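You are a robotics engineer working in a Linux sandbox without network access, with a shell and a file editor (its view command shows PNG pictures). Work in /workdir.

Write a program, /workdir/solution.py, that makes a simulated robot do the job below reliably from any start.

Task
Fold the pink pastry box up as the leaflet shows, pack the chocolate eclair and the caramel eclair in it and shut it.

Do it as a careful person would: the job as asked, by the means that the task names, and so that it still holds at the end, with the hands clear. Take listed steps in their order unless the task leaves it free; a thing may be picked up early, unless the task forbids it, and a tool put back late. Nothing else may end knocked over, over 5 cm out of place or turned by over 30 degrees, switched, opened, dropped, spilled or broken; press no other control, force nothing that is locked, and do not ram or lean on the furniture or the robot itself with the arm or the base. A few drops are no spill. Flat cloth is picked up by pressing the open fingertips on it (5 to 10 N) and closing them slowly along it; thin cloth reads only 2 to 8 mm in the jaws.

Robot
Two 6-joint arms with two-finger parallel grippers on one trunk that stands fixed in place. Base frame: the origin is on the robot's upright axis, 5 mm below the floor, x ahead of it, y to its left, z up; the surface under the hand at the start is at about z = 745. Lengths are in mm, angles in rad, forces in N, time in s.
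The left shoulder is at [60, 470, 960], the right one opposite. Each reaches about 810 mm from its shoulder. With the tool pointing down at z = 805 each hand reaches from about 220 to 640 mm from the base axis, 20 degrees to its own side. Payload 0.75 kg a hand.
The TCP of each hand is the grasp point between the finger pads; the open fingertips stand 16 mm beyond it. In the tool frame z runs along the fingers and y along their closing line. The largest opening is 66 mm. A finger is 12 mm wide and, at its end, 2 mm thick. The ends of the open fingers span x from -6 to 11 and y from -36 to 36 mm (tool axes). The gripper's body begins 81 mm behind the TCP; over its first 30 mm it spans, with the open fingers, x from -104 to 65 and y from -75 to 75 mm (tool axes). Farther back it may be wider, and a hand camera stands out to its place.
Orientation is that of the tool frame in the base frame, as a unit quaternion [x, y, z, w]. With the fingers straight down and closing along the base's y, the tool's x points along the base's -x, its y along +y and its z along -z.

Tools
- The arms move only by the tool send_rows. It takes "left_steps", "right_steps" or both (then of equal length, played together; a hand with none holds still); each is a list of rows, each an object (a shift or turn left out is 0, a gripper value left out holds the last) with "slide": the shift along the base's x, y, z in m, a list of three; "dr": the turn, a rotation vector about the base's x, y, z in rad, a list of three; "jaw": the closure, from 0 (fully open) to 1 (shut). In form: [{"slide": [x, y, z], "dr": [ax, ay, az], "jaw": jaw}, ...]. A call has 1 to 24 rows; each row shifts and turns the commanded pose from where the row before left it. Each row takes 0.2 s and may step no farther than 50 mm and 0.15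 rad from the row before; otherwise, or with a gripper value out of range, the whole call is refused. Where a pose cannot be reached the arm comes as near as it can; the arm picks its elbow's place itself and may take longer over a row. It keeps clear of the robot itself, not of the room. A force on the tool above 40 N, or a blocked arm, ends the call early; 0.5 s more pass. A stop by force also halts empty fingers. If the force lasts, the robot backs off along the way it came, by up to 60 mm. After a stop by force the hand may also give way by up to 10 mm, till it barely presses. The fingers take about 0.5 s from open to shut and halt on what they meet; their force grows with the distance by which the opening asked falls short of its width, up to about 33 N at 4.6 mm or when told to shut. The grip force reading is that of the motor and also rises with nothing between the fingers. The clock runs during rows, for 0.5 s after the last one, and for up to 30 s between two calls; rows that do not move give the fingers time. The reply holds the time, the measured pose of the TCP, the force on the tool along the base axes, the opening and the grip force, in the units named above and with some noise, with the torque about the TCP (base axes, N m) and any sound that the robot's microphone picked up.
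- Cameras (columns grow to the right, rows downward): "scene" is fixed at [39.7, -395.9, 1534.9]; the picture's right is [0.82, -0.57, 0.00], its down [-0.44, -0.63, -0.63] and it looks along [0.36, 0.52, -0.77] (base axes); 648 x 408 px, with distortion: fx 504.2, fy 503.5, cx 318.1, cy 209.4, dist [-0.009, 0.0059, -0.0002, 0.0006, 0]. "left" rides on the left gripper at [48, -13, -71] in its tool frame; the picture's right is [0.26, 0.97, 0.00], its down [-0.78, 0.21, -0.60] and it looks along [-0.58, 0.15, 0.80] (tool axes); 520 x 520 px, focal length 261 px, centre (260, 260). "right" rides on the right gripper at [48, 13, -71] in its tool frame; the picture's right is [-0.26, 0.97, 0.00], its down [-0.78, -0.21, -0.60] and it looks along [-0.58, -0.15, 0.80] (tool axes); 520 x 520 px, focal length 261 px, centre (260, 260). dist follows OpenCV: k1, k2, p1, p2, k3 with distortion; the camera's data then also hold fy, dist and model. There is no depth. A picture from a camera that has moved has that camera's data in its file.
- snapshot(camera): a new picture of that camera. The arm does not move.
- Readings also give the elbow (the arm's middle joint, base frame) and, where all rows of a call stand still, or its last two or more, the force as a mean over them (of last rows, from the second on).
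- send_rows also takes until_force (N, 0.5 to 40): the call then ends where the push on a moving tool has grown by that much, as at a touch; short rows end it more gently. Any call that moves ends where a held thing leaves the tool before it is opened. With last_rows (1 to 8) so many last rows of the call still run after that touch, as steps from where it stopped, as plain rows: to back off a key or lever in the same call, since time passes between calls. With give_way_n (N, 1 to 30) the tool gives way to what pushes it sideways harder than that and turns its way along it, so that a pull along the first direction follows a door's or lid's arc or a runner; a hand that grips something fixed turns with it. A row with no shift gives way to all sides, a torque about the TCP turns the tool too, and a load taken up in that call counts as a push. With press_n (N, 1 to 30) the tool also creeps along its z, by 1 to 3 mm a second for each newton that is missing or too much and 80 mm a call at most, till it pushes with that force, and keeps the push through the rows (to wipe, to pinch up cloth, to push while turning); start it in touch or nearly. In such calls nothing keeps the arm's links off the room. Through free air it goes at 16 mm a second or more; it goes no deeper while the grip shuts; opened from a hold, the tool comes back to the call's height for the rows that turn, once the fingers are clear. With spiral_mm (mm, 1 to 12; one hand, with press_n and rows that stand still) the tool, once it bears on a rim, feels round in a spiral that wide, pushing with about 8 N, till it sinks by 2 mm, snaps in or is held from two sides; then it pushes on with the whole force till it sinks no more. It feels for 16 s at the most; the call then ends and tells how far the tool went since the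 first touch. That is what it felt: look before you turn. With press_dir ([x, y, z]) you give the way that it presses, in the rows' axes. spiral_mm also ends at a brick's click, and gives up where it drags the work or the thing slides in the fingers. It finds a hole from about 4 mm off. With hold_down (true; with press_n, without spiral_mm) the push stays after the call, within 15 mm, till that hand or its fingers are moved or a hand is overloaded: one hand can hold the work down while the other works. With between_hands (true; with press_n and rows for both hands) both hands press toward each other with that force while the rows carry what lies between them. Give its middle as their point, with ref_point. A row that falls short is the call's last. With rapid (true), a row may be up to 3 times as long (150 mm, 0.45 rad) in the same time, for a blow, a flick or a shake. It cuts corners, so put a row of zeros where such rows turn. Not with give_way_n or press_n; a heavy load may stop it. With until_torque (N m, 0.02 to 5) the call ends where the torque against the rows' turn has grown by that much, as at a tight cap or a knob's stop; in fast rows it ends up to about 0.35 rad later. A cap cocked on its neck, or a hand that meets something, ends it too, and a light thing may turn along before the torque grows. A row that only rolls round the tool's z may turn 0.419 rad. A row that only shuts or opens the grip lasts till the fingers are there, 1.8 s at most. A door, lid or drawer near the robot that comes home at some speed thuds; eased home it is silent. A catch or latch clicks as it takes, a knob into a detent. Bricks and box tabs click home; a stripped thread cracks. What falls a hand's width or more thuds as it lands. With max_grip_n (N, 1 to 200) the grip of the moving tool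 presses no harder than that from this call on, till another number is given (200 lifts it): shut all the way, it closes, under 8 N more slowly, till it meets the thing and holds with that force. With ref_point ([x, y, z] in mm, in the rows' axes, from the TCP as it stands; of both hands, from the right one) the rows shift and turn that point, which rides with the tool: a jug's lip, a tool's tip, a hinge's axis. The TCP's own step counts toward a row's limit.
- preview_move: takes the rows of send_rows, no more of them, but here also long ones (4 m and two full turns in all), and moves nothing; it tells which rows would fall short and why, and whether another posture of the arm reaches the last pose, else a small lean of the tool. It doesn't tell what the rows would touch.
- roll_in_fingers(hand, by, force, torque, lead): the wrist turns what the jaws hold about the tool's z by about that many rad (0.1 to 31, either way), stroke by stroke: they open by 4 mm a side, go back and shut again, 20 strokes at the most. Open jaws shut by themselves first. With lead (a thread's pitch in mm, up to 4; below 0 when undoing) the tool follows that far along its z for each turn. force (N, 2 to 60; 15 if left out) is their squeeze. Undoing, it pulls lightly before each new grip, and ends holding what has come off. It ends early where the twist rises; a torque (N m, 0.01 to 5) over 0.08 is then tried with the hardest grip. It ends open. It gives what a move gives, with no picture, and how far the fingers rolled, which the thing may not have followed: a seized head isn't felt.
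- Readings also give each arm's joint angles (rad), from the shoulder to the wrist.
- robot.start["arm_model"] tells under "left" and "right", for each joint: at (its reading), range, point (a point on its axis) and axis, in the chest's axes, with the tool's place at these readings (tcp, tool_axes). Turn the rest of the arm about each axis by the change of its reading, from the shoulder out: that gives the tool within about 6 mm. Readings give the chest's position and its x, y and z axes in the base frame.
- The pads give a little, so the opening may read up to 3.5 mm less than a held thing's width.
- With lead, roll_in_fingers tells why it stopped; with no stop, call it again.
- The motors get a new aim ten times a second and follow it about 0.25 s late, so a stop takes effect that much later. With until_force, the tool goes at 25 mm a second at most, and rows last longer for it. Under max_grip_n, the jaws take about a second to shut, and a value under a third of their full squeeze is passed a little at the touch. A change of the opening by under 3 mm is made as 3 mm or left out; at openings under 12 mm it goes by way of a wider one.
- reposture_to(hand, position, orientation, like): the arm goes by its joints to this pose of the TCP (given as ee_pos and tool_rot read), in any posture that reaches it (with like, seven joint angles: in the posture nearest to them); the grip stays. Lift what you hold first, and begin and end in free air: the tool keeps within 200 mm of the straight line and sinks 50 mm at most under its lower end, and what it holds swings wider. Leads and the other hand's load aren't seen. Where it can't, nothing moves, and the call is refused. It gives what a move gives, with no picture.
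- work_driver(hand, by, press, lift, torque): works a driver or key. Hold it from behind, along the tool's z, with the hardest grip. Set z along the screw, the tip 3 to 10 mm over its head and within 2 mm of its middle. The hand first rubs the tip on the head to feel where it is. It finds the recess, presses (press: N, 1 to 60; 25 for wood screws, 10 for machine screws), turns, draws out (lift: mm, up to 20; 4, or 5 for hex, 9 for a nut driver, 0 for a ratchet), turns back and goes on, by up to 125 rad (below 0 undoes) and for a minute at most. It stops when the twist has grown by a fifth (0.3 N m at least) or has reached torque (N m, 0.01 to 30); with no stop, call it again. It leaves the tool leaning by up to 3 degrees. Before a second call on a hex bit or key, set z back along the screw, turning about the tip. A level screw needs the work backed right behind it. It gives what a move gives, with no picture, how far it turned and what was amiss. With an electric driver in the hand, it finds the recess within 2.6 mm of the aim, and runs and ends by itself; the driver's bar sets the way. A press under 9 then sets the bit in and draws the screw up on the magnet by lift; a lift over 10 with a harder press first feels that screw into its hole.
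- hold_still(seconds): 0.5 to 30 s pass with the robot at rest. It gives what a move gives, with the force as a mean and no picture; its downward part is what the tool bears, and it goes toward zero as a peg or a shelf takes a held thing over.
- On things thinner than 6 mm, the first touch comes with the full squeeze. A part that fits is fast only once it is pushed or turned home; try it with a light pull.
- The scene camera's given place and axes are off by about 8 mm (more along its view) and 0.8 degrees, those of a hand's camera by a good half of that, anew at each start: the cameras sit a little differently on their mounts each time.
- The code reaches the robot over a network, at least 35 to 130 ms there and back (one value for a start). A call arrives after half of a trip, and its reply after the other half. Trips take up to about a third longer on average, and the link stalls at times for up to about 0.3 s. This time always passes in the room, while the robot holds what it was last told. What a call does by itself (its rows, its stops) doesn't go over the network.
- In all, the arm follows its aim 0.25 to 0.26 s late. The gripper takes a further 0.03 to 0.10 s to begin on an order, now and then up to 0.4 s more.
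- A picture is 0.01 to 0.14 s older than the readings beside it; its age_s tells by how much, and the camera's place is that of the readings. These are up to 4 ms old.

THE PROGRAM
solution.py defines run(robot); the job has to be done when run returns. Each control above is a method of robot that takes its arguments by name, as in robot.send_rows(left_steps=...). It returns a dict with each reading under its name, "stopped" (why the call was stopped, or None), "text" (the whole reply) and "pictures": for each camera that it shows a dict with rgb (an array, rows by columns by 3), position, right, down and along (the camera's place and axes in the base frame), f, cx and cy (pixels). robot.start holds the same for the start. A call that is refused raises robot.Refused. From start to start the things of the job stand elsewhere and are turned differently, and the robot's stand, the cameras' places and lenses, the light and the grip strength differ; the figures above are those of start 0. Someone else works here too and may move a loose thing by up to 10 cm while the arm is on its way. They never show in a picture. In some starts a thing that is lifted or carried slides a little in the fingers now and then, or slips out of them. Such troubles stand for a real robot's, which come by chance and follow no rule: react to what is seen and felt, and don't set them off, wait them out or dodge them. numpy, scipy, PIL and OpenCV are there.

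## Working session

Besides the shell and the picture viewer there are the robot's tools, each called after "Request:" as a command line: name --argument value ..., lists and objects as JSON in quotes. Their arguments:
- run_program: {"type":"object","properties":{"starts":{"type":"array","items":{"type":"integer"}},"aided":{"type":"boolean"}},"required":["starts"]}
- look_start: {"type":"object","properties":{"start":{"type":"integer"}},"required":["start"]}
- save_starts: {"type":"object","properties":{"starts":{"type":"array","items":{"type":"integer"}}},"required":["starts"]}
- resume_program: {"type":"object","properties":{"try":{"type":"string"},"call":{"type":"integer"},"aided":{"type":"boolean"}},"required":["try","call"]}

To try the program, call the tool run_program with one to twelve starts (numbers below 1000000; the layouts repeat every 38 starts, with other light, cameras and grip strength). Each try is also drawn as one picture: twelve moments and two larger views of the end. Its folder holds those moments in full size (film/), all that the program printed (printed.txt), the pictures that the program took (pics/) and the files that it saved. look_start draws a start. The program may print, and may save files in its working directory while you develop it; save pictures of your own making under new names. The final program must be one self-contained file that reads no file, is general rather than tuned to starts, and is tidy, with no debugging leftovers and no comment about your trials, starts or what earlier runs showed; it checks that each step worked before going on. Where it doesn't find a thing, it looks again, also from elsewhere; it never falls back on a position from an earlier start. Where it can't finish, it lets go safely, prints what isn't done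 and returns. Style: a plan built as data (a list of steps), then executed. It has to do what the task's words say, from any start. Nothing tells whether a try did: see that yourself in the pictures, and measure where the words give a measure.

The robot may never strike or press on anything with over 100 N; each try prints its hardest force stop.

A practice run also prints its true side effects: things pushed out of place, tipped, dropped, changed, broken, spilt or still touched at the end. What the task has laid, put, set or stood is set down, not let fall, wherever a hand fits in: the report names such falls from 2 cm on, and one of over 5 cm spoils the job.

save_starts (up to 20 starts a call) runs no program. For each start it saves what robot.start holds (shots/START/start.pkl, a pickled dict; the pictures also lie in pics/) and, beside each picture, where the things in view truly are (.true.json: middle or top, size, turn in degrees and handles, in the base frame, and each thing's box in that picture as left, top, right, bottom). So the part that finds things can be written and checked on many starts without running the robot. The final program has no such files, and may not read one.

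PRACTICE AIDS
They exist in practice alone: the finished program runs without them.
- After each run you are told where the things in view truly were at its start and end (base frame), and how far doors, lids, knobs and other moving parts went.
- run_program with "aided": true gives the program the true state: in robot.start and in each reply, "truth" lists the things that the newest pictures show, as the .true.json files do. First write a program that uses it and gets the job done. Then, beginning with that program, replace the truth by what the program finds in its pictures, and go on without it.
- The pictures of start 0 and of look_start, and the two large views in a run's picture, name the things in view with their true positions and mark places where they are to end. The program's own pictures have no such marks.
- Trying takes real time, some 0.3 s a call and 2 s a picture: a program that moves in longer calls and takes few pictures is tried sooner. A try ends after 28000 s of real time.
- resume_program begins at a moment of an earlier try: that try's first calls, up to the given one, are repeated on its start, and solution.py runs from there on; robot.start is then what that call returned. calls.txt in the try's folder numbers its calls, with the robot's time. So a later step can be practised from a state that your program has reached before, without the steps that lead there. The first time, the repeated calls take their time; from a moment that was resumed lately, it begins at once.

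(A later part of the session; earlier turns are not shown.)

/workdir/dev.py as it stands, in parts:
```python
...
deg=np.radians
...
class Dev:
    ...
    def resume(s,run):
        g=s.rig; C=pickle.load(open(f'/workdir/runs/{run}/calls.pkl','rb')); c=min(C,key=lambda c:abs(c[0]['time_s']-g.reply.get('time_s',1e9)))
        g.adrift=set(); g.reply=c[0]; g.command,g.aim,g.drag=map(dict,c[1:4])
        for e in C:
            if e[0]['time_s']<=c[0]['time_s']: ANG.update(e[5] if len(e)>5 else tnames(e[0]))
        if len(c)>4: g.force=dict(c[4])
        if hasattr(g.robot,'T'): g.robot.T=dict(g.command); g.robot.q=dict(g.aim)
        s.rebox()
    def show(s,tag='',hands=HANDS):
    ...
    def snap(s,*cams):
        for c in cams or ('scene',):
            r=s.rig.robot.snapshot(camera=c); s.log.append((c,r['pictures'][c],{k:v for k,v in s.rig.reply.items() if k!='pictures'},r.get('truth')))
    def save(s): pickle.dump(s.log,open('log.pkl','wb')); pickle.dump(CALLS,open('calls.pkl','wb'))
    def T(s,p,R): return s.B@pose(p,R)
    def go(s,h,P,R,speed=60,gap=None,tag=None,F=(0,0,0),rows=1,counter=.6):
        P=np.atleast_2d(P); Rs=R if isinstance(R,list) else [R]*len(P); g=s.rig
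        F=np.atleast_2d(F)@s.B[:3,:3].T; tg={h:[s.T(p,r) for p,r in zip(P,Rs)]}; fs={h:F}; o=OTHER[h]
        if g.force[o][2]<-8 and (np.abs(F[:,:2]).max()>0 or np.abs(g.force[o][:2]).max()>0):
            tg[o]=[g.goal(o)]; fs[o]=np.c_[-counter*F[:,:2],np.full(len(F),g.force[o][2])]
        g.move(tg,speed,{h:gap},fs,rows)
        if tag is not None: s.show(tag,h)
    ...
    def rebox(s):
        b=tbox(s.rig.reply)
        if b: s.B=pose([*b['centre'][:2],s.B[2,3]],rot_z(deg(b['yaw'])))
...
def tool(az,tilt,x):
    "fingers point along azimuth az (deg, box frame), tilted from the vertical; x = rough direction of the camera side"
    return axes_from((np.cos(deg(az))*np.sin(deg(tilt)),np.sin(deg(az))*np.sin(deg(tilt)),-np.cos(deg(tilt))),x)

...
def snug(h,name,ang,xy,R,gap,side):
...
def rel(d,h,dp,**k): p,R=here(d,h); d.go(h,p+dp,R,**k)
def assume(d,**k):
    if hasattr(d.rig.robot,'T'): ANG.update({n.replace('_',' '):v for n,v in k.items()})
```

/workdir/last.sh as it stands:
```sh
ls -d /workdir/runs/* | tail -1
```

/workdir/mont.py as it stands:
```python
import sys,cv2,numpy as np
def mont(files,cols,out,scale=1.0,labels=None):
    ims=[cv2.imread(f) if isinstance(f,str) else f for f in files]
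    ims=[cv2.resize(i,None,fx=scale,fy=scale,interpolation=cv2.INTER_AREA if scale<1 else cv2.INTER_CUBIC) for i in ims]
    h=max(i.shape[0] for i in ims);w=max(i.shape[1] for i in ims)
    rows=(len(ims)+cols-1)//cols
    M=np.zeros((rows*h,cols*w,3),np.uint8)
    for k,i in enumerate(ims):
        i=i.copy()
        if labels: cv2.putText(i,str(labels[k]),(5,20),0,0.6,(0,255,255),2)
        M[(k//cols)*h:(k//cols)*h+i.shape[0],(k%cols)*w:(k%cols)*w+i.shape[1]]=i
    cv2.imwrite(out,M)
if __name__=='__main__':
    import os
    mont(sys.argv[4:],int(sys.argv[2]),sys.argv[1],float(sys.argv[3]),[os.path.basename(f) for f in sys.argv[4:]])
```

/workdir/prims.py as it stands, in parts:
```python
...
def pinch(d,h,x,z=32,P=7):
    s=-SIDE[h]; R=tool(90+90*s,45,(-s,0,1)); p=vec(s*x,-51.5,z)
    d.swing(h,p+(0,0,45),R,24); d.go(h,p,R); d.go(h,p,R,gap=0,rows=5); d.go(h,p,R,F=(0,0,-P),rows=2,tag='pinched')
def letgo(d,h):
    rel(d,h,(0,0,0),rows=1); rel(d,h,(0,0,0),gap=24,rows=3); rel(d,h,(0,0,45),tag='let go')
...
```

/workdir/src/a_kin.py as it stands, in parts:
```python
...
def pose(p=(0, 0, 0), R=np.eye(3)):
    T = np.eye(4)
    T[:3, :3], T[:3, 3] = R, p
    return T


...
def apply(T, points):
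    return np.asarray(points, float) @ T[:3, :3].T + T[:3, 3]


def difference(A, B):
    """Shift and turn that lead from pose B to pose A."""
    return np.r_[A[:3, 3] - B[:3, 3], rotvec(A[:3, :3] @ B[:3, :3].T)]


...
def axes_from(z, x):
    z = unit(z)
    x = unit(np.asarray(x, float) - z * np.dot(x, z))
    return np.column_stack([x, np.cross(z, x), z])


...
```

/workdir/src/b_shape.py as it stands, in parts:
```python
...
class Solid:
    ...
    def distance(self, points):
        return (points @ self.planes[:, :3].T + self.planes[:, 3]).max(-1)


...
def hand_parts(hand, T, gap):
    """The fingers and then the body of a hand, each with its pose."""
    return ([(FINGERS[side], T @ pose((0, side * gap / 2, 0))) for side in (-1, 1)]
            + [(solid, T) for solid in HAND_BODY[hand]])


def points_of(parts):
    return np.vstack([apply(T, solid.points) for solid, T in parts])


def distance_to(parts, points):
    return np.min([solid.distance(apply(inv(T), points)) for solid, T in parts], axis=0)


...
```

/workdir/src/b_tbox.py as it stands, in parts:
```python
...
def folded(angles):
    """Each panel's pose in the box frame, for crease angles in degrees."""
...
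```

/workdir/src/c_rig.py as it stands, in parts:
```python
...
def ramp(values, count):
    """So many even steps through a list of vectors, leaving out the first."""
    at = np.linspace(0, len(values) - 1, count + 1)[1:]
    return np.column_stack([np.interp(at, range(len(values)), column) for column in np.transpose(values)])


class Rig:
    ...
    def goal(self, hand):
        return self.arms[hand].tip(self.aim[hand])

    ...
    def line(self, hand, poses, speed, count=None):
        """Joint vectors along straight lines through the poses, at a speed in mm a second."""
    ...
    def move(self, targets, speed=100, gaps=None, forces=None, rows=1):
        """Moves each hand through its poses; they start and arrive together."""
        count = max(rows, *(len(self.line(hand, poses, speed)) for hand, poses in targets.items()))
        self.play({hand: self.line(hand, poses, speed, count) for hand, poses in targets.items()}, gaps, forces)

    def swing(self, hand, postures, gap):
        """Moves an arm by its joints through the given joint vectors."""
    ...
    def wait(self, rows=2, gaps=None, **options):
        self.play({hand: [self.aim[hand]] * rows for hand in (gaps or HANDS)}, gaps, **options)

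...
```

```bash
cd /workdir
cat >> prims.py <<'E'
def straddle(h,lid,f,u,R,x=0):
    ang={**ANG,'lid':lid,'flap':f}; sd=-np.sign(R[1,1]); F=folded(ang)['lid']; card=apply(F,PANELS['lid'].points)
    p0=snug(h,'flap',ang,(x,206.1+u),R,0,sd)[0]
    for G in np.arange(66,5,-1.):
        p=p0-R[:,1]*sd*G/2; P=[x for x,s in zip(hand_parts(h,pose(p,R),G),(-1,1)) if s!=sd]
        if min(distance_to(P,card).min()-1.5,PANELS['lid'].solid.distance(apply(inv(F),points_of(P))).min())<0: break
    return p,G
def shut(d):
    g=d.rig; L,h='left','right'
    Rr=lambda a:rot((deg(a),0,0))@tool(180,35,(-1,0,1))
    def way(W,tag,F=(0,0,-4)):
        Rs=[Rr(np.interp(w[0],[20,70],[0,20])) for w in W]; P,G=zip(*[straddle(h,*w,R) for w,R in zip(W,Rs)])
        n=len(g.line(h,[d.T(p,R) for p,R in zip(P,Rs)],40)); d.go(h,P,Rs,40,ramp([[g.gap(h)]]+[[v] for v in G],n)[:,0],tag,F)
    p,G=straddle(h,-20,50,42,Rr(0)); d.swing(h,p+(0,0,15),Rr(0),45); 
    P=[snug(h,'flap',{**ANG,'lid':-20,'flap':f},(0,246),Rr(0),45,-np.sign(Rr(0)[1,1]))[0] for f in(55,70,85,100)]
    d.go(h,P[:2],Rr(0),40,F=(0,0,-2),tag='f70'); d.go(h,P[2:],Rr(0),40,F=(0,-1,-4),tag='f100')
    way([(-15,112,38),(-5,112,37),(5,112,36),(15,112,35)],'l15')
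    letgo(d,L); d.go(L,(-150,-60,110),tool(20,50,(0,0,1)),gap=66); d.snap(L)
    for a in(25,35,45,55,62,68):
        way([(a-4,112,np.interp(a,[15,60],[35,28])),(a,112,np.interp(a,[15,60],[35,28]))],f'l{a}')
        if a in(45,68): d.snap(L)
    rel(d,h,(0,-3,25),tag='up'); assume(d,lid=70,flap=100)
    R=Rr(0); d.go(h,(0,-35,115),R,gap=0,rows=4)
    for z in(85,70,60): d.go(h,(0,-35,z),R,30,F=(0,0,-4),tag=f'z{z}')
    rel(d,h,(0,0,0),F=(0,0,-12),rows=5,tag='press'); g.wait(15); rel(d,h,(0,0,0),rows=2); rel(d,h,(0,0,50),tag='up'); g.wait(20); d.show('later')
E
cat > solution.py <<'E'
import sys; sys.path.insert(0,'/workdir')
from prims import *
def run(robot):
  d=Dev(robot,36); d.resume('045_start36'); g=d.rig; L,Rt='left','right'
  try:
    shut(d); d.snap('scene',L,Rt); g.wait(1); d.show('end')
  finally: d.save()
E
tail -2 runs/045_start36/calls.txt; python3 fake.py 36 445 2>&1 | tail; cut -c1-70 /tmp/f/out.txt
```

```text
264 444.2 s snapshot
265 444.9 s send_rows

last: end t=492 l[-150.1 -59.9 110.1] e[-0.1 0.1 0.1] F[0 1 0] g66 r[0.3 -34.7 110 ] e[0.3 0.3 -0 ] F[-0 0
f70 t=459 r[0.8 81.3 176.3] e[0.8 -0.7 -3.2] F[-0 0 0] g45
f100 t=460 r[0.6 67.8 156.3] e[0.6 -2.9 -5.4] F[-0 0 0] g45
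l15 t=462 r[1.8 13.2 129.5] e[1.8 -1.6 -5.6] F[-0 0 0] g37
let go t=466 l[-13.9 -50.7 77.1] e[0.1 -0.1 0.1] F[0 1 0] g24
l25 t=469 r[1.8 1.6 120.4] e[1.8 -1.7 -5.5] F[-0 0 0] g37
l35 t=470 r[1.8 -7.9 110.3] e[1.8 -1.8 -5.4] F[-0 0 0] g38
l45 t=471 r[1.8 -15.5 99.4] e[1.8 -1.8 -4.8] F[-0 0 0] g39
l55 t=472 r[2 -21.3 86.4] e[2 -1.9 -5.3] F[-0 0 0] g40
l62 t=473 r[2 -23.3 77.2] e[2 -1.9 -5.3] F[-0 0 0] g42
l68 t=474 r[2.1 -23 68.8] e[2.1 -1.8 -5.2] F[-0 0 0] g46
up t=475 r[0.1 -24.1 99.1] e[0.1 0.1 0.1] F[-0 0 0] g46
z85 t=478 r[2 -36.7 80 ] e[2 -1.7 -5 ] F[-0 0 0] g0
z70 t=479 r[2.1 -36.8 65.1] e[2.1 -1.8 -4.9] F[-0 0 0] g0
z60 t=480 r[2.1 -36.8 55.1] e[2.1 -1.8 -4.9] F[-0 0 0] g0
press t=481 r[6 -40.4 45.8] e[6 -5.4 -14.2] F[-0 0 0] g0
up t=487 r[0.3 -34.8 110 ] e[0.3 0.2 -0 ] F[-0 0 0] g0
later t=492 l[-150.1 -59.9 110.1] e[-0.1 0.1 0.1] F[0 1 0] g66 r[0.3 -
end t=492 l[-150.1 -59.9 110.1] e[-0.1 0.1 0.1] F[0 1 0] g66 r[0.3 -34
```

Request:
resume_program --try "045_start36" --call 265 --aided true

```text
start 36: the program ran to its end; ended at 498 s after 33 calls; force stops 0; side effects: none; picture: runs/046_start36/film.png
truly, at the start (base frame, mm): pink pastry box middle [356.0, 6.0, 735.0], turned -98.0 degrees; chocolate eclair middle [464.0, -342.0, 750.0], turned 168.0 degrees; pink pastry box inside top [360.0, 6.0, 736.0], turned -98.0 degrees; caramel eclair middle [477.0, -267.0, 750.0], turned 172.0 degrees; pink pastry box front wall middle [278.0, 16.0, 735.0], turned to 0.0 degrees (shut 90.0, open 0.0); pink pastry box back wall middle [435.0, -4.0, 735.0], turned to -0.0 degrees (shut 90.0, open 0.0); pink pastry box left outer wall middle [371.0, 116.0, 735.0], turned to -0.0 degrees (shut 90.0, open 0.0); pink pastry box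 left front ear middle [293.0, 118.0, 735.0], turned to -0.0 degrees (shut 90.0, open 0.0); pink pastry box left back ear middle [447.0, 97.0, 735.0], turned to 0.0 degrees (shut 90.0, open 0.0); pink pastry box right outer wall middle [341.0, -104.0, 735.0], turned to -0.0 degrees (shut 90.0, open 0.0); pink pastry box left wall top middle [375.0, 147.0, 735.0], turned to -0.0 degrees (shut 90.0, open 0.0); pink pastry box right front ear middle [266.0, -85.0, 735.0], turned to -0.0 degrees (shut 90.0, open 0.0); pink pastry box right back ear middle [420.0, -106.0, 735.0], turned to 0.0 degrees (shut 90.0, open 0.0); pink pastry box right wall top middle [337.0, -135.0, 735.0], turned to -0.0 degrees (shut 90.0, open 0.0); pink pastry box left inner wall middle [379.0, 176.0, 735.0], turned to -0.0 degrees (shut 90.0, open 0.0); pink pastry box lid middle [511.0, -15.0, 735.0], turned to -0.0 degrees (shut 90.0, open 0.0)
truly, at the end (base frame, mm): pink pastry box middle [414.0, -84.0, 735.0], turned -95.0 degrees; chocolate eclair middle [464.0, -342.0, 750.0], turned 168.0 degrees; pink pastry box inside top [418.0, -84.0, 736.0], turned -95.0 degrees; caramel eclair middle [477.0, -267.0, 750.0], turned 172.0 degrees; pink pastry box front wall middle [363.0, -79.0, 762.0], turned to 90.6 degrees (shut 90.0, open 0.0); pink pastry box tuck flap middle [428.0, -85.0, 893.0], turned to 70.9 degrees (shut 90.0, open 0.0); pink pastry box left wall top middle [422.0, -4.0, 789.0], turned to 94.9 degrees (shut 90.0, open 0.0); pink pastry box lid middle [458.0, -88.0, 839.0], turned to 7.0 degrees (shut 90.0, open 0.0); pink pastry box right wall top middle [407.0, -164.0, 789.0], turned to 94.3 degrees (shut 90.0, open 0.0); pink pastry box left lid wing middle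 [448.0, -6.0, 837.0], turned to 63.2 degrees (shut 90.0, open 0.0); pink pastry box left inner wall middle [421.0, -8.0, 762.0], turned to 84.3 degrees (shut 90.0, open 0.0); pink pastry box left outer wall middle [422.0, -1.0, 762.0], turned to 89.5 degrees (shut 90.0, open 0.0); pink pastry box right inner wall middle [407.0, -160.0, 763.0], turned to 84.9 degrees (shut 90.0, open 0.0); pink pastry box right outer wall middle [406.0, -167.0, 762.0], turned to 89.5 degrees (shut 90.0, open 0.0); pink pastry box back wall middle [465.0, -89.0, 762.0], turned to 90.7 degrees (shut 90.0, open 0.0); white eclair tray middle [471.0, -304.0, 737.0], turned 80.0 degrees
truly, parts that move: pink pastry box front wall turns from 90 (shut) to 0 (open) degrees: 0 at the start, 0 to 90.8 on the way, 90.6 at the end; pink pastry box back wall turns from 90 (shut) to 0 (open) degrees: -0 at the start, -0 to 91.4 on the way, 90.7 at the end; pink pastry box left outer wall turns from 90 (shut) to 0 (open) degrees: -0 at the start, -0 to 89.5 on the way, 89.5 at the end; pink pastry box left front ear turns from 90 (shut) to 0 (open) degrees: -0 at the start, -0 to 89.4 on the way, 89.4 at the end; pink pastry box left back ear turns from 90 (shut) to 0 (open) degrees: 0 at the start, 0 to 0 on the way, 0 at the end; pink pastry box right outer wall turns from 90 (shut) to 0 (open) degrees: -0 at the start, -0 to 89.5 on the way, 89.5 at the end; pink pastry box left wall top turns from 90 (shut) to 0 (open) degrees: -0 at the start, -0 to 96 on the way, 94.9 at the end; pink pastry box right front ear turns from 90 (shut) to 0 (open) degrees: -0 at the start, -0 to -0 on the way, -0 at the end
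```

```bash
cd /workdir; cat $(./last.sh)/out.txt; python3 mont.py v/a.png 3 .9 $(./last.sh)/pics/*.png
```

```text
f70 t=460 r[1.7 81.4 176 ] e[1.7 -0.6 -3.6] F[-5 7 -0] g45 box[0 0 2] -89/0 B=90 F=90 flap=74 li=84 lid=-19 lo=90 lt=95 lw=79 ri=88 ro=90 rt=91 rw=79
f100 t=462 r[2.5 70.6 159.1] e[2.5 -0.1 -2.6] F[-1 3 4] g44 flap=104
l15 t=464 r[12.7 47.3 158.2] e[12.7 32.4 23.1] F[0 23 11] g39 box[7 -8 3] -93/1 flap=110 lid=-15 lw=76
let go t=468 l[-12.9 -53.3 76.7] e[1 -2.8 -0.3] F[5 3 -4] g24 box[-7 -17 2] -104/0 flap=102 lid=-8 lw=65
l25 t=472 r[-4 10.8 157.9] e[-4 10.8 34.2] F[3 2 23] g37 flap=96 lid=1
l35 t=473 r[-8.4 -2 151.1] e[-8.4 7.1 37.8] F[2 -0 27] g40 box[-7 -15 12] -105/12 flap=86 lid=28
l45 t=474 r[-11.7 -5.6 141.9] e[-11.7 9.8 39.6] F[1 0 29] g40 box[-5 11 2] -121/0 flap=80 ri=84 rt=95
l55 t=475 r[-15.1 -3.9 139.8] e[-15.1 16.4 49.6] F[-1 3 36] g41 flap=86 lfe=89
l62 t=477 r[-16.8 -5.4 137.8] e[-16.8 16.4 56.9] F[3 0 35] g46 flap=88 lw=63
l68 t=478 r[-18.6 -4.1 136.8] e[-18.6 17.8 64.5] F[6 -1 36] g47 flap=91
up t=479 r[-9.4 -10.6 137.6] e[-9.4 14.3 40.2] F[-1 5 18] g46
z85 t=482 r[0.9 -36.7 83.5] e[0.9 -1.7 -1.5] F[-0 -1 7] g0 box[21 42 4] -109/3 flap=107 lid=15 rw=77
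z70 t=483 r[1.5 -36.8 68.4] e[1.5 -1.8 -1.6] F[-1 0 6] g0 box[22 44 9] -109/8 flap=124 lid=21
z60 t=484 r[2.2 -37.1 56.4] e[2.2 -2.1 -3.6] F[-1 1 5] g0 flap=132 lid=18
press t=486 r[8.3 -41.6 42.9] e[8.3 -6.6 -17.1] F[1 -1 3] g0 box[31 64 2] -95/0 flap=71 lid=7
up t=492 r[0.7 -35.6 108.4] e[0.7 -0.6 -1.6] F[1 -0 -4] g0
later t=497 l[-149.8 -59.1 110.6] e[0.2 0.9 0.6] F[3 3 -3] g66 r[0.8 -35.8 108.5] e[0.8 -0.8 -1.5] F[0 -0 -5] g0
end t=498 l[-149.8 -59.1 110.6] e[0.2 0.9 0.6] F[5 3 -3] g66 r[0.8 -35.8 108.5] e[0.8 -0.8 -1.5] F[-1 -0 -4] g0
```

View /workdir/v/a.png

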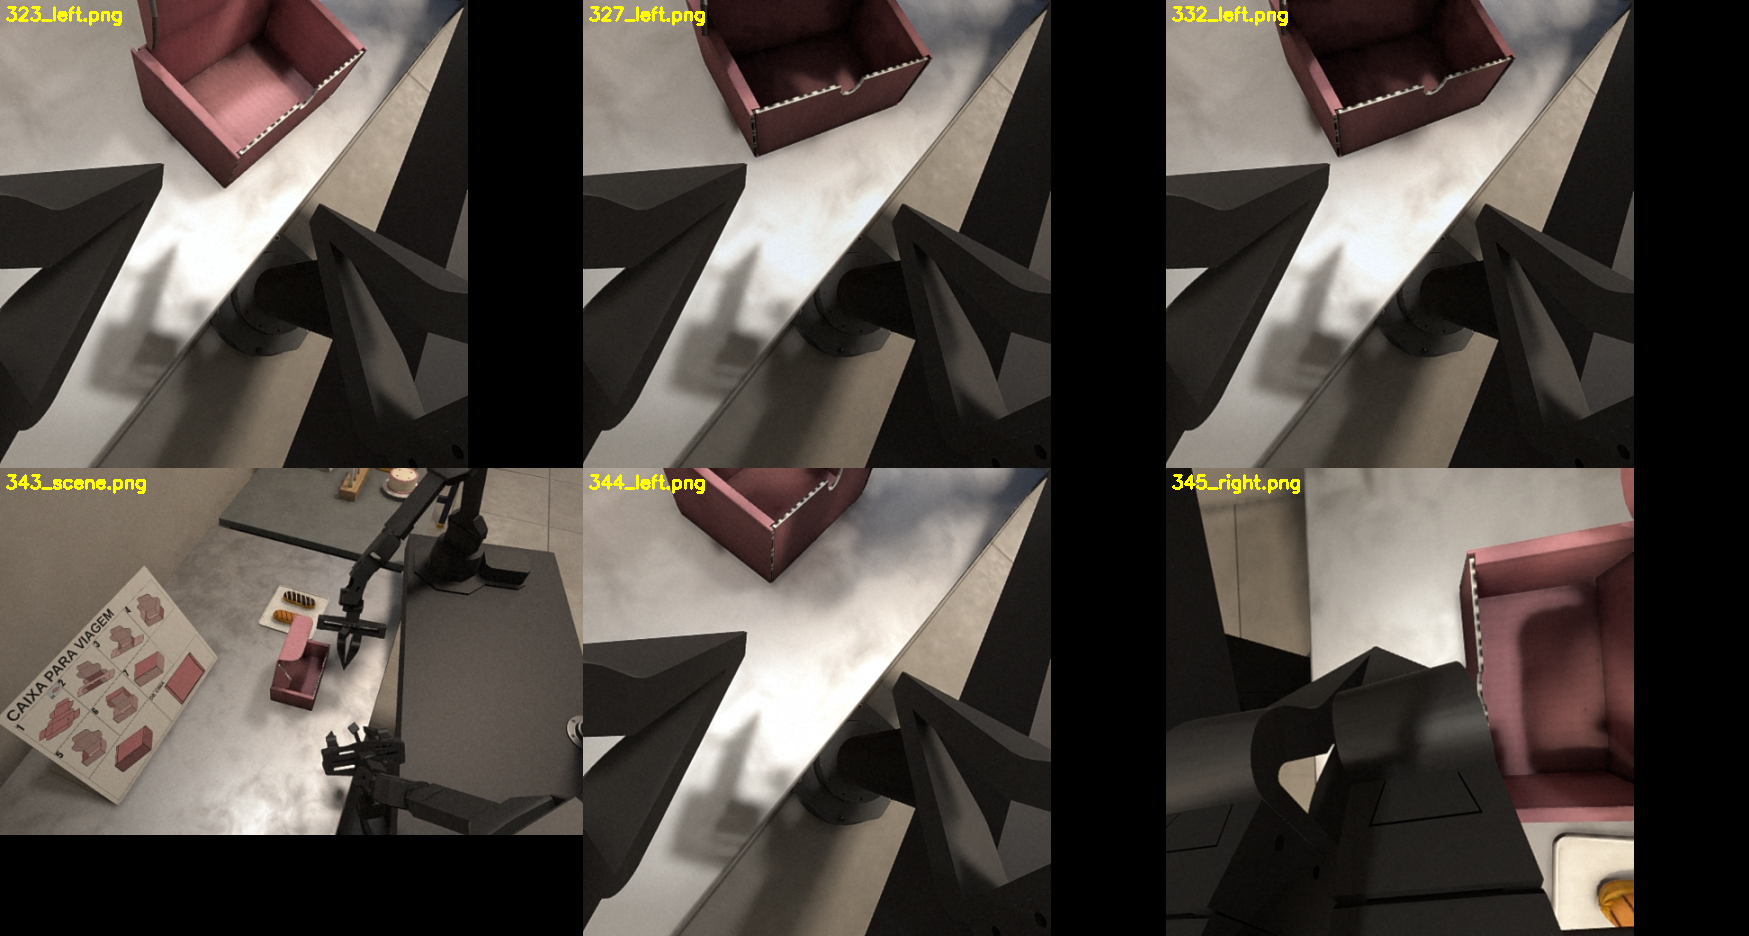

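```bash
cd /workdir
python3 - <<'E'
s=open('prims.py').read()
s=s.replace("""    letgo(d,L); d.go(L,(-150,-60,110),tool(20,50,(0,0,1)),gap=66); d.snap(L)
""","")
s=s.replace("    p,G=straddle(h,-20,50,42,Rr(0));","    letgo(d,L); d.go(L,(-150,-90,110),tool(30,62,(0,0,1)),gap=66); d.snap('scene'); g.wait(1); d.rebox()\n    p,G=straddle(h,-20,50,42,Rr(0));")
s=s.replace("if a in(45,68): d.snap(L)","if a in(45,68): d.snap(L,'scene')\n        if np.linalg.norm(difference(g.tip(h),g.goal(h))[:3])>15: return")
open('prims.py','w').write(s)
E
python3 fake.py 36 445 2>&1 | tail -5
```

```text
  CLEAR hands/stand/table [107. -20.  55.] before   CLEAR hands/stan
  CLEAR hands/stand/table [112. -20.  55.] before up t=488 r[0.3 -34
  CLEAR hands/stand/table [126. -20.  55.] before later t=492 l[-150
  CLEAR hands/stand/table [126. -20.  55.] before end t=493 l[-150 -
last: end t=493 l[-150 -90 110.1] e[-0 -0 0.1] F[0 1 0] g66 r[0.3 -34.7 110 ] e[0.3 0.3 -0 ] F[-0 0 0] g0
```

Request:
resume_program --try "045_start36" --call 265 --aided true

```text
start 36: the program crashed; ended at 452 s after 4 calls; force stops 0; side effects: none; picture: runs/047_start36/film.png
truly, at the start (base frame, mm): pink pastry box middle [356.0, 6.0, 735.0], turned -98.0 degrees; chocolate eclair middle [464.0, -342.0, 750.0], turned 168.0 degrees; pink pastry box inside top [360.0, 6.0, 736.0], turned -98.0 degrees; caramel eclair middle [477.0, -267.0, 750.0], turned 172.0 degrees; pink pastry box front wall middle [278.0, 16.0, 735.0], turned to 0.0 degrees (shut 90.0, open 0.0); pink pastry box back wall middle [435.0, -4.0, 735.0], turned to -0.0 degrees (shut 90.0, open 0.0); pink pastry box left outer wall middle [371.0, 116.0, 735.0], turned to -0.0 degrees (shut 90.0, open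 0.0); pink pastry box left front ear middle [293.0, 118.0, 735.0], turned to -0.0 degrees (shut 90.0, open 0.0); pink pastry box left back ear middle [447.0, 97.0, 735.0], turned to 0.0 degrees (shut 90.0, open 0.0); pink pastry box right outer wall middle [341.0, -104.0, 735.0], turned to -0.0 degrees (shut 90.0, open 0.0); pink pastry box left wall top middle [375.0, 147.0, 735.0], turned to -0.0 degrees (shut 90.0, open 0.0); pink pastry box right front ear middle [266.0, -85.0, 735.0], turned to -0.0 degrees (shut 90.0, open 0.0); pink pastry box right back ear middle [420.0, -106.0, 735.0], turned to 0.0 degrees (shut 90.0, open 0.0); pink pastry box right wall top middle [337.0, -135.0, 735.0], turned to -0.0 degrees (shut 90.0, open 0.0); pink pastry box left inner wall middle [379.0, 176.0, 735.0], turned to -0.0 degrees (shut 90.0, open 0.0); pink pastry box lid middle [511.0, -15.0, 735.0], turned to -0.0 degrees (shut 90.0, open 0.0)
truly, at the end (base frame, mm): pink pastry box middle [349.0, -53.0, 735.0], turned -89.0 degrees; chocolate eclair middle [464.0, -342.0, 750.0], turned 168.0 degrees; pink pastry box inside top [353.0, -53.0, 736.0], turned -89.0 degrees; caramel eclair middle [477.0, -267.0, 750.0], turned 172.0 degrees; pink pastry box tuck flap middle [420.0, -51.0, 901.0], turned to 61.4 degrees (shut 90.0, open 0.0); pink pastry box right lid wing middle [403.0, -128.0, 844.0], turned to 78.7 degrees (shut 90.0, open 0.0); pink pastry box left wall top middle [347.0, 27.0, 789.0], turned to 94.9 degrees (shut 90.0, open 0.0); pink pastry box left outer wall middle [347.0, 30.0, 762.0], turned to 89.5 degrees (shut 90.0, open 0.0); pink pastry box lid middle [419.0, -51.0, 837.0], turned to -20.1 degrees (shut 90.0, open 0.0); pink pastry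 box left inner wall middle [347.0, 23.0, 762.0], turned to 84.3 degrees (shut 90.0, open 0.0); pink pastry box left lid wing middle [399.0, 24.0, 844.0], turned to 78.9 degrees (shut 90.0, open 0.0); pink pastry box right wall top middle [351.0, -133.0, 790.0], turned to 91.4 degrees (shut 90.0, open 0.0); pink pastry box left back ear middle [377.0, 28.0, 761.0], turned to 89.4 degrees (shut 90.0, open 0.0); pink pastry box front wall middle [298.0, -54.0, 762.0], turned to 89.9 degrees (shut 90.0, open 0.0); pink pastry box right inner wall middle [351.0, -130.0, 763.0], turned to 87.8 degrees (shut 90.0, open 0.0); pink pastry box right front ear middle [322.0, -134.0, 761.0], turned to 89.4 degrees (shut 90.0, open 0.0)
truly, parts that move: pink pastry box front wall turns from 90 (shut) to 0 (open) degrees: 0 at the start, 0 to 89.9 on the way, 89.9 at the end; pink pastry box back wall turns from 90 (shut) to 0 (open) degrees: -0 at the start, -0 to 89.6 on the way, 89.6 at the end; pink pastry box left outer wall turns from 90 (shut) to 0 (open) degrees: -0 at the start, -0 to 89.5 on the way, 89.5 at the end; pink pastry box left front ear turns from 90 (shut) to 0 (open) degrees: -0 at the start, -0 to -0 on the way, -0 at the end; pink pastry box left back ear turns from 90 (shut) to 0 (open) degrees: 0 at the start, 0 to 89.4 on the way, 89.4 at the end; pink pastry box right outer wall turns from 90 (shut) to 0 (open) degrees: -0 at the start, -0 to -0 on the way, -0 at the end; pink pastry box left wall top turns from 90 (shut) to 0 (open) degrees: -0 at the start, -0 to 94.9 on the way, 94.9 at the end; pink pastry box right front ear turns from 90 (shut) to 0 (open) degrees: -0 at the start, -0 to 89.4 on the way, 89.4 at the end
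Traceback (most recent call last):
  File "solution.py", line 6, in run
    shut(d); d.snap('scene',L,Rt); g.wait(1); d.show('end')
    ~~~~^^^
  File "/workdir/prims.py", line 128, in shut
    letgo(d,L); d.go(L,(-150,-90,110),tool(30,62,(0,0,1)),gap=66); d.snap('scene'); g.wait(1); d.rebox()
                ~~~~^^^^^^^^^^^^^^^^^^^^^^^^^^^^^^^^^^^^^^^^^^^^^
  File "/workdir/dev.py", line 51, in go
    g.move(tg,speed,{h:gap},fs,rows)
    ~~~~~~^^^^^^^^^^^^^^^^^^^^^^^^^^
  File "/workdir/src/c_rig.py", line 137, in move
    self.play({hand: self.line(hand, poses, speed, count) for hand, poses in targets.items()}, gaps, forces)
    ~~~~~~~~~^^^^^^^^^^^^^^^^^^^^^^^^^^^^^^^^^^^^^^^^^^^^^^^^^^^^^^^^^^^^^^^^^^^^^^^^^^^^^^^^^^^^^^^^^^^^^^^
  File "/workdir/dev.py", line 75, in play
    _play(g,paths,gaps,forces,**kw)
    ~~~~~^^^^^^^^^^^^^^^^^^^^^^^^^^
  File "/workdir/src/c_rig.py", line 101, in play
    first += self.rows_done()
             ~~~~~~~~~~~~~~^^
  File "/workdir/src/c_rig.py", line 115, in rows_done
    raise Failure("a move fell short")
dev.Failure: a move fell short
```

```bash
cd /workdir; cat $(./last.sh)/out.txt; python3 mont.py v/a.png 3 .8 $(./last.sh)/pics/*left.png
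```

```text
let go t=448 l[-13.4 -52 76 ] e[0.6 -1.5 -1 ] F[6 2 -4] g24 box[-1 0 2] -89/0 B=90 F=90 flap=61 lbe=89 li=84 lid=-20 lo=90 lt=95 lw=79 rfe=89 rt=91 rw=79
  CLEAR hands/stand/table [ 79. -20.  55.]
  REPLY left hand out of reach, approached as far as the arm can : row 12 (row 12: the arm would meet the robot's body; short by 11.0 mm and 0.035 rad)[ WARN:0@0.010] global loadsave.cpp:275 findDecoder imread_('/workdir/runs/047_start36/pics/*left.png'): can't open/read file: check file path/integrity
Traceback (most recent call last):
  File "/workdir/mont.py", line 15, in <module>
    mont(sys.argv[4:],int(sys.argv[2]),sys.argv[1],float(sys.argv[3]),[os.path.basename(f) for f in sys.argv[4:]])
    ~~~~^^^^^^^^^^^^^^^^^^^^^^^^^^^^^^^^^^^^^^^^^^^^^^^^^^^^^^^^^^^^^^^^^^^^^^^^^^^^^^^^^^^^^^^^^^^^^^^^^^^^^^^^^^
  File "/workdir/mont.py", line 4, in mont
    ims=[cv2.resize(i,None,fx=scale,fy=scale,interpolation=cv2.INTER_AREA if scale<1 else cv2.INTER_CUBIC) for i in ims]
         ~~~~~~~~~~^^^^^^^^^^^^^^^^^^^^^^^^^^^^^^^^^^^^^^^^^^^^^^^^^^^^^^^^^^^^^^^^^^^^^^^^^^^^^^^^^^^^^^^
cv2.error: OpenCV(4.12.0) /io/opencv/modules/imgproc/src/resize.cpp:4208: error: (-215:Assertion failed) !ssize.empty() in function 'resize'
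```

View /workdir/v/a.png

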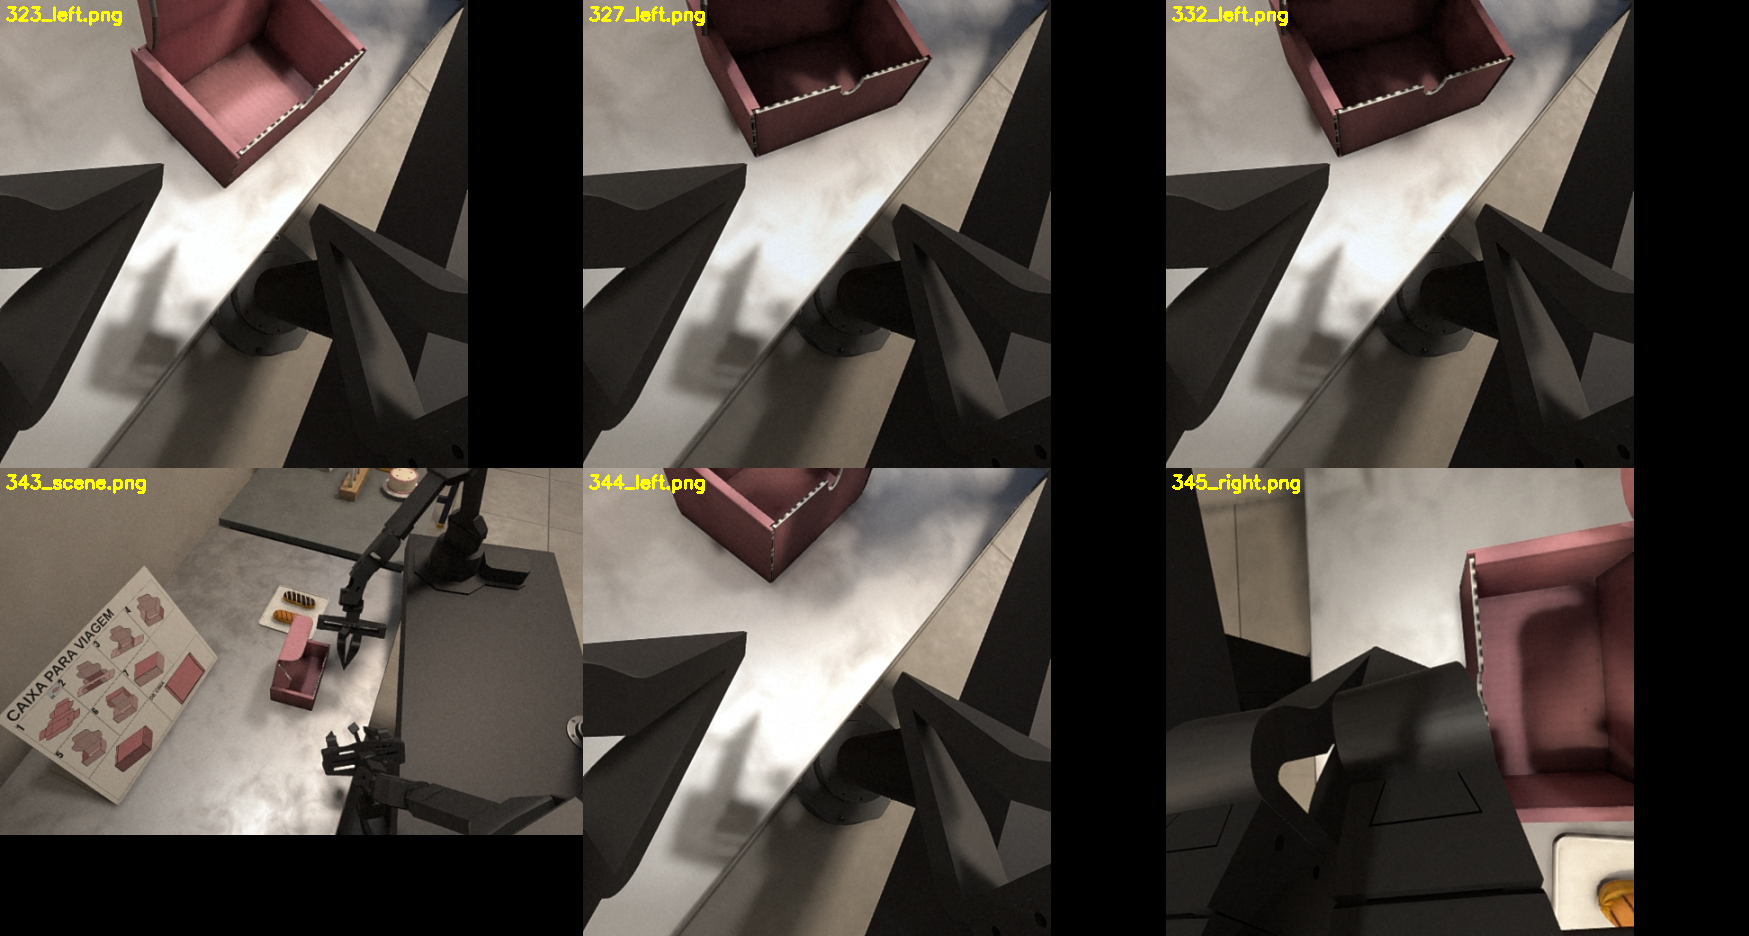

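```bash
cd /workdir; sed -i 's/d.go(L,(-150,-90,110),tool(30,62,(0,0,1)),gap=66)/d.go(L,(-140,-50,135),tool(10,62,(0,0,1)),gap=66)/' prims.py; python3 fake.py 36 445 2>&1 | tail -5
```

```text
last: end t=493 l[-140 -50 135.1] e[-0 -0 0.1] F[0 1 0] g66 r[0.3 -34.7 110 ] e[0.3 0.3 -0 ] F[-0 0 0] g0
```

Request:
resume_program --try "045_start36" --call 265 --aided true

```text
start 36: the program ran to its end; ended at 500 s after 36 calls; force stops 0; side effects: pastry box lid is still touched; pastry box flap is still touched; picture: runs/048_start36/film.png
truly, at the start (base frame, mm): pink pastry box middle [356.0, 6.0, 735.0], turned -98.0 degrees; chocolate eclair middle [464.0, -342.0, 750.0], turned 168.0 degrees; pink pastry box inside top [360.0, 6.0, 736.0], turned -98.0 degrees; caramel eclair middle [477.0, -267.0, 750.0], turned 172.0 degrees; pink pastry box front wall middle [278.0, 16.0, 735.0], turned to 0.0 degrees (shut 90.0, open 0.0); pink pastry box back wall middle [435.0, -4.0, 735.0], turned to -0.0 degrees (shut 90.0, open 0.0); pink pastry box left outer wall middle [371.0, 116.0, 735.0], turned to -0.0 degrees (shut 90.0, open 0.0); pink pastry box left front ear middle [293.0, 118.0, 735.0], turned to -0.0 degrees (shut 90.0, open 0.0); pink pastry box left back ear middle [447.0, 97.0, 735.0], turned to 0.0 degrees (shut 90.0, open 0.0); pink pastry box right outer wall middle [341.0, -104.0, 735.0], turned to -0.0 degrees (shut 90.0, open 0.0); pink pastry box left wall top middle [375.0, 147.0, 735.0], turned to -0.0 degrees (shut 90.0, open 0.0); pink pastry box right front ear middle [266.0, -85.0, 735.0], turned to -0.0 degrees (shut 90.0, open 0.0); pink pastry box right back ear middle [420.0, -106.0, 735.0],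 turned to 0.0 degrees (shut 90.0, open 0.0); pink pastry box right wall top middle [337.0, -135.0, 735.0], turned to -0.0 degrees (shut 90.0, open 0.0); pink pastry box left inner wall middle [379.0, 176.0, 735.0], turned to -0.0 degrees (shut 90.0, open 0.0); pink pastry box lid middle [511.0, -15.0, 735.0], turned to -0.0 degrees (shut 90.0, open 0.0)
truly, at the end (base frame, mm): pink pastry box middle [256.0, -51.0, 755.0], turned -87.0 degrees; chocolate eclair middle [464.0, -342.0, 750.0], turned 168.0 degrees; pink pastry box inside top [260.0, -51.0, 755.0], turned -87.0 degrees; caramel eclair middle [477.0, -267.0, 750.0], turned 172.0 degrees; pink pastry box lid middle [326.0, -48.0, 845.0], turned to 6.1 degrees (shut 90.0, open 0.0); pink pastry box tuck flap middle [311.0, -49.0, 905.0], turned to 71.5 degrees (shut 90.0, open 0.0); pink pastry box right lid wing middle [311.0, -126.0, 848.0], turned to 75.7 degrees (shut 90.0, open 0.0); pink pastry box left lid wing middle [303.0, 27.0, 848.0], turned to 76.8 degrees (shut 90.0, open 0.0); pink pastry box back wall middle [313.0, -49.0, 769.0], turned to 90.0 degrees (shut 90.0, open 0.0); pink pastry box right wall top middle [273.0, -131.0, 807.0], turned to 94.8 degrees (shut 90.0, open 0.0); pink pastry box left wall top middle [266.0, 29.0, 808.0], turned to 94.8 degrees (shut 90.0, open 0.0); pink pastry box right inner wall middle [267.0, -127.0, 781.0], turned to 84.4 degrees (shut 90.0, open 0.0); pink pastry box right outer wall middle [267.0, -135.0, 781.0], turned to 89.5 degrees (shut 90.0, open 0.0); pink pastry box front wall middle [213.0, -54.0, 793.0], turned to 89.9 degrees (shut 90.0, open 0.0); pink pastry box right front ear middle [238.0, -133.0, 787.0], turned to 89.4 degrees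 (shut 90.0, open 0.0); pink pastry box left outer wall middle [259.0, 32.0, 782.0], turned to 89.5 degrees (shut 90.0, open 0.0)
truly, parts that move: pink pastry box front wall turns from 90 (shut) to 0 (open) degrees: 0 at the start, 0 to 89.9 on the way, 89.9 at the end; pink pastry box back wall turns from 90 (shut) to 0 (open) degrees: -0 at the start, -0 to 91.4 on the way, 90 at the end; pink pastry box left outer wall turns from 90 (shut) to 0 (open) degrees: -0 at the start, -0 to 89.5 on the way, 89.5 at the end; pink pastry box left front ear turns from 90 (shut) to 0 (open) degrees: -0 at the start, -0 to -0 on the way, -0 at the end; pink pastry box left back ear turns from 90 (shut) to 0 (open) degrees: 0 at the start, 0 to 89.5 on the way, 89.4 at the end; pink pastry box right outer wall turns from 90 (shut) to 0 (open) degrees: -0 at the start, -0 to 89.5 on the way, 89.5 at the end; pink pastry box left wall top turns from 90 (shut) to 0 (open) degrees: -0 at the start, -0 to 95 on the way, 94.8 at the end; pink pastry box right front ear turns from 90 (shut) to 0 (open) degrees: -0 at the start, -0 to 89.4 on the way, 89.4 at the end
```

```bash
cd /workdir; cat $(./last.sh)/out.txt
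```

```text
let go t=448 l[-13.2 -52 76.1] e[0.8 -1.5 -0.9] F[6 2 -4] g24 box[-1 0 2] -89/0 B=90 F=90 flap=61 lbe=89 li=84 lid=-20 lo=90 lt=95 lw=79 rfe=89 rt=91 rw=79
f70 t=468 r[1.7 81.5 177.7] e[1.7 -0.4 -1.8] F[-4 6 -1] g45 flap=66 lid=-16 ri=88
f100 t=469 r[1.6 69.6 160.6] e[1.6 -1.1 -1.1] F[0 2 7] g45 flap=96 lid=-8
l15 t=471 r[0 9.8 133.5] e[0 -3 -0.7] F[-4 4 2] g36 box[-1 2 2] -89/0 flap=109 lid=20
l25 t=473 r[0.6 0.9 125.5] e[0.6 -0.8 0.8] F[-4 5 2] g36 lid=26
l35 t=474 r[0.7 -3 121.8] e[0.7 5.7 8.2] F[-3 7 6] g38 box[-1 0 2] -89/0 flap=112 ri=84 rt=95
l45 t=476 r[0.6 -12.4 106.4] e[0.6 3.9 4.9] F[-1 4 9] g40 box[-1 -16 2] -89/0 flap=131
l55 t=477 r[0.4 -11.3 98.7] e[0.4 9.6 9.7] F[-0 7 12] g41 box[-1 -18 2] -89/0 ro=90
l62 t=478 r[0.5 -18.4 86.2] e[0.5 4.3 6.5] F[5 -0 14] g44 box[-2 -38 2] -89/0 flap=108 lid=17
l68 t=480 r[-1.4 -17.5 83.1] e[-1.4 5 11.7] F[6 -2 17] g48 box[-4 -37 6] -88/5 flap=86 lid=28
up t=481 r[1 -26.1 95.1] e[1 -0.6 -1.3] F[-4 3 -4] g48 box[-5 -50 2] -89/0 flap=74 lid=9
z85 t=484 r[0.4 -28.6 92 ] e[0.4 6.4 7 ] F[-0 3 10] g32 box[-4 -94 30] -88/34 lid=27
z70 t=486 r[-0.6 -21.7 88.8] e[-0.6 13.3 18.8] F[3 6 22] g32 box[-3 -95 33] -87/38 flap=78
z60 t=486 r[-2 -16.9 87 ] e[-2 18.1 27 ] F[4 8 29] g32 box[-3 -94 34] -87/40 flap=81
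press t=488 r[3.9 -30.5 58.2] e[3.9 4.5 -1.8] F[3 4 13] g32 box[-4 -135 46] -90/61 flap=96 lid=30 rw=77
up t=494 r[1.7 -35.5 107.3] e[1.7 -0.5 -2.7] F[0 0 -4] g32 box[-4 -94 22] -88/14 flap=72 lid=6 lw=77
later t=499 l[-139.1 -49.2 135 ] e[-0.1 0.8 0 ] F[3 4 -4] g66 r[1.7 -35.4 107.6] e[1.7 -0.4 -2.4] F[0 -1 -4] g32
end t=500 l[-139.1 -49.2 135 ] e[-0.1 0.8 0 ] F[3 3 -3] g66 r[1.7 -35.4 107.6] e[1.7 -0.4 -2.4] F[-1 -1 -4] g32
```

```bash
cd /workdir
python3 - <<'E'
s=open('prims.py').read()
s=s.replace("    letgo(d,L); d.go(L,(-140,-50,135),tool(10,62,(0,0,1)),gap=66); d.snap('scene'); g.wait(1); d.rebox()\n","")
s+='''def squeeze(d,lid=-20):
    g=d.rig; F=folded({'back':90,'lid':lid})['lid']; a=deg(55); u=35
    def at(h,x,n,rear=-2): s=-SIDE[h]; return F@pose((s*x,168,(n+rear)/2),axes_from((-s*np.sin(a),-np.cos(a),0),(0,1,0)))
    for h in ('right','left'): T=at(h,105,38,-10); d.swing(h,T[:3,3],T[:3,:3],48)
    def way(W,tag,speed=40):
        n=max(len(g.line(h,[d.B@at(h,*w[:2]) for w in W],speed)) for h in HANDS)
        g.move({h:[d.B@at(h,*w[:2]) for w in W] for h in HANDS},speed,{h:ramp([[g.gap(h)]]+[[w[1]+2] for w in W],n)[:,0] for h in HANDS},{h:np.array([(SIDE[h]*w[2],0,0) for w in W])@d.B[:3,:3].T for h in HANDS}); d.show(tag)
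    arc=lambda w,f=3:(74.5+u*np.cos(deg(w))+1.5*np.sin(deg(w)),1.5+u*np.sin(deg(w))-1.5*np.cos(deg(w)),f)
    way([(88,37,0)],'near'); way([arc(w) for w in(80,95,110)],'w110'); way([arc(w) for w in(125,140)],'w140'); way([arc(w,0) for w in(155,170)],'w170')
    g.wait(15,{h:0 for h in HANDS}); d.show('held'); way([arc(w,0) for w in(150,130,110,90)],'eased'); way([(105,42,0)],'out'); assume(d,left_wing=95,right_wing=95)
    d.snap(*HANDS); g.wait(1); d.show(); d.rebox(); d.go('left',(-140,-20,135),tool(10,62,(0,0,1)),gap=66)
'''
open('prims.py','w').write(s)
E
sed -i 's/    shut(d);/    letgo(d,L); squeeze(d); shut(d);/' solution.py; python3 fake.py 36 445 2>&1 | tail -5
```

```text
last: end t=508 l[-140.1 -19.9 135 ] e[-0.1 0.1 -0 ] F[0 1 0] g66 r[0.3 -34.7 110 ] e[0.3 0.3 -0 ] F[-0 0 
```

Request:
resume_program --try "045_start36" --call 265 --aided true

```text
start 36: the program ran to its end; ended at 493 s after 27 calls; force stops 0; side effects: pastry box lid is still touched; pastry box flap is still touched; picture: runs/049_start36/film.png
truly, at the start (base frame, mm): pink pastry box middle [356.0, 6.0, 735.0], turned -98.0 degrees; chocolate eclair middle [464.0, -342.0, 750.0], turned 168.0 degrees; pink pastry box inside top [360.0, 6.0, 736.0], turned -98.0 degrees; caramel eclair middle [477.0, -267.0, 750.0], turned 172.0 degrees; pink pastry box front wall middle [278.0, 16.0, 735.0], turned to 0.0 degrees (shut 90.0, open 0.0); pink pastry box back wall middle [435.0, -4.0, 735.0], turned to -0.0 degrees (shut 90.0, open 0.0); pink pastry box left outer wall middle [371.0, 116.0, 735.0], turned to -0.0 degrees (shut 90.0, open 0.0); pink pastry box left front ear middle [293.0, 118.0, 735.0], turned to -0.0 degrees (shut 90.0, open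 0.0); pink pastry box left back ear middle [447.0, 97.0, 735.0], turned to 0.0 degrees (shut 90.0, open 0.0); pink pastry box right outer wall middle [341.0, -104.0, 735.0], turned to -0.0 degrees (shut 90.0, open 0.0); pink pastry box left wall top middle [375.0, 147.0, 735.0], turned to -0.0 degrees (shut 90.0, open 0.0); pink pastry box right front ear middle [266.0, -85.0, 735.0], turned to -0.0 degrees (shut 90.0, open 0.0); pink pastry box right back ear middle [420.0, -106.0, 735.0], turned to 0.0 degrees (shut 90.0, open 0.0); pink pastry box right wall top middle [337.0, -135.0, 735.0], turned to -0.0 degrees (shut 90.0, open 0.0); pink pastry box left inner wall middle [379.0, 176.0, 735.0], turned to -0.0 degrees (shut 90.0, open 0.0); pink pastry box lid middle [511.0, -15.0, 735.0], turned to -0.0 degrees (shut 90.0, open 0.0)
truly, at the end (base frame, mm): pink pastry box middle [283.0, 18.0, 735.0], turned -78.0 degrees; chocolate eclair middle [464.0, -342.0, 750.0], turned 168.0 degrees; caramel eclair middle [477.0, -267.0, 750.0], turned 172.0 degrees; pink pastry box tuck flap middle [319.0, 26.0, 902.0], turned to 62.3 degrees (shut 90.0, open 0.0); pink pastry box lid middle [335.0, 29.0, 840.0], turned to -5.2 degrees (shut 90.0, open 0.0); pink pastry box right lid wing middle [330.0, -43.0, 841.0], turned to 96.5 degrees (shut 90.0, open 0.0); pink pastry box left lid wing middle [302.0, 93.0, 841.0], turned to 99.3 degrees (shut 90.0, open 0.0); pink pastry box left wall top middle [267.0, 97.0, 789.0], turned to 94.8 degrees (shut 90.0, open 0.0); pink pastry box right wall top middle [299.0, -60.0, 790.0], turned to 91.4 degrees (shut 90.0, open 0.0); pink pastry box back wall middle [333.0, 29.0, 762.0], turned to 91.4 degrees (shut 90.0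, open 0.0); pink pastry box left outer wall middle [266.0, 100.0, 762.0], turned to 89.5 degrees (shut 90.0, open 0.0); pink pastry box right inner wall middle [298.0, -56.0, 763.0], turned to 87.8 degrees (shut 90.0, open 0.0); pink pastry box right outer wall middle [300.0, -63.0, 762.0], turned to 89.5 degrees (shut 90.0, open 0.0); pink pastry box front wall middle [232.0, 8.0, 762.0], turned to 89.9 degrees (shut 90.0, open 0.0); white eclair tray middle [471.0, -304.0, 737.0], turned 80.0 degrees; leaflet middle [776.0, 85.0, 866.0], turned -102.0 degrees
truly, parts that move: pink pastry box front wall turns from 90 (shut) to 0 (open) degrees: 0 at the start, 0 to 89.9 on the way, 89.9 at the end; pink pastry box back wall turns from 90 (shut) to 0 (open) degrees: -0 at the start, -0 to 91.4 on the way, 91.4 at the end; pink pastry box left outer wall turns from 90 (shut) to 0 (open) degrees: -0 at the start, -0 to 89.5 on the way, 89.5 at the end; pink pastry box left front ear turns from 90 (shut) to 0 (open) degrees: -0 at the start, -0 to -0 on the way, -0 at the end; pink pastry box left back ear turns from 90 (shut) to 0 (open) degrees: 0 at the start, 0 to 89.5 on the way, 89.5 at the end; pink pastry box right outer wall turns from 90 (shut) to 0 (open) degrees: -0 at the start, -0 to 89.5 on the way, 89.5 at the end; pink pastry box left wall top turns from 90 (shut) to 0 (open) degrees: -0 at the start, -0 to 94.9 on the way, 94.8 at the end; pink pastry box right front ear turns from 90 (shut) to 0 (open) degrees: -0 at the start, -0 to 89.4 on the way, 89.4 at the end
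```

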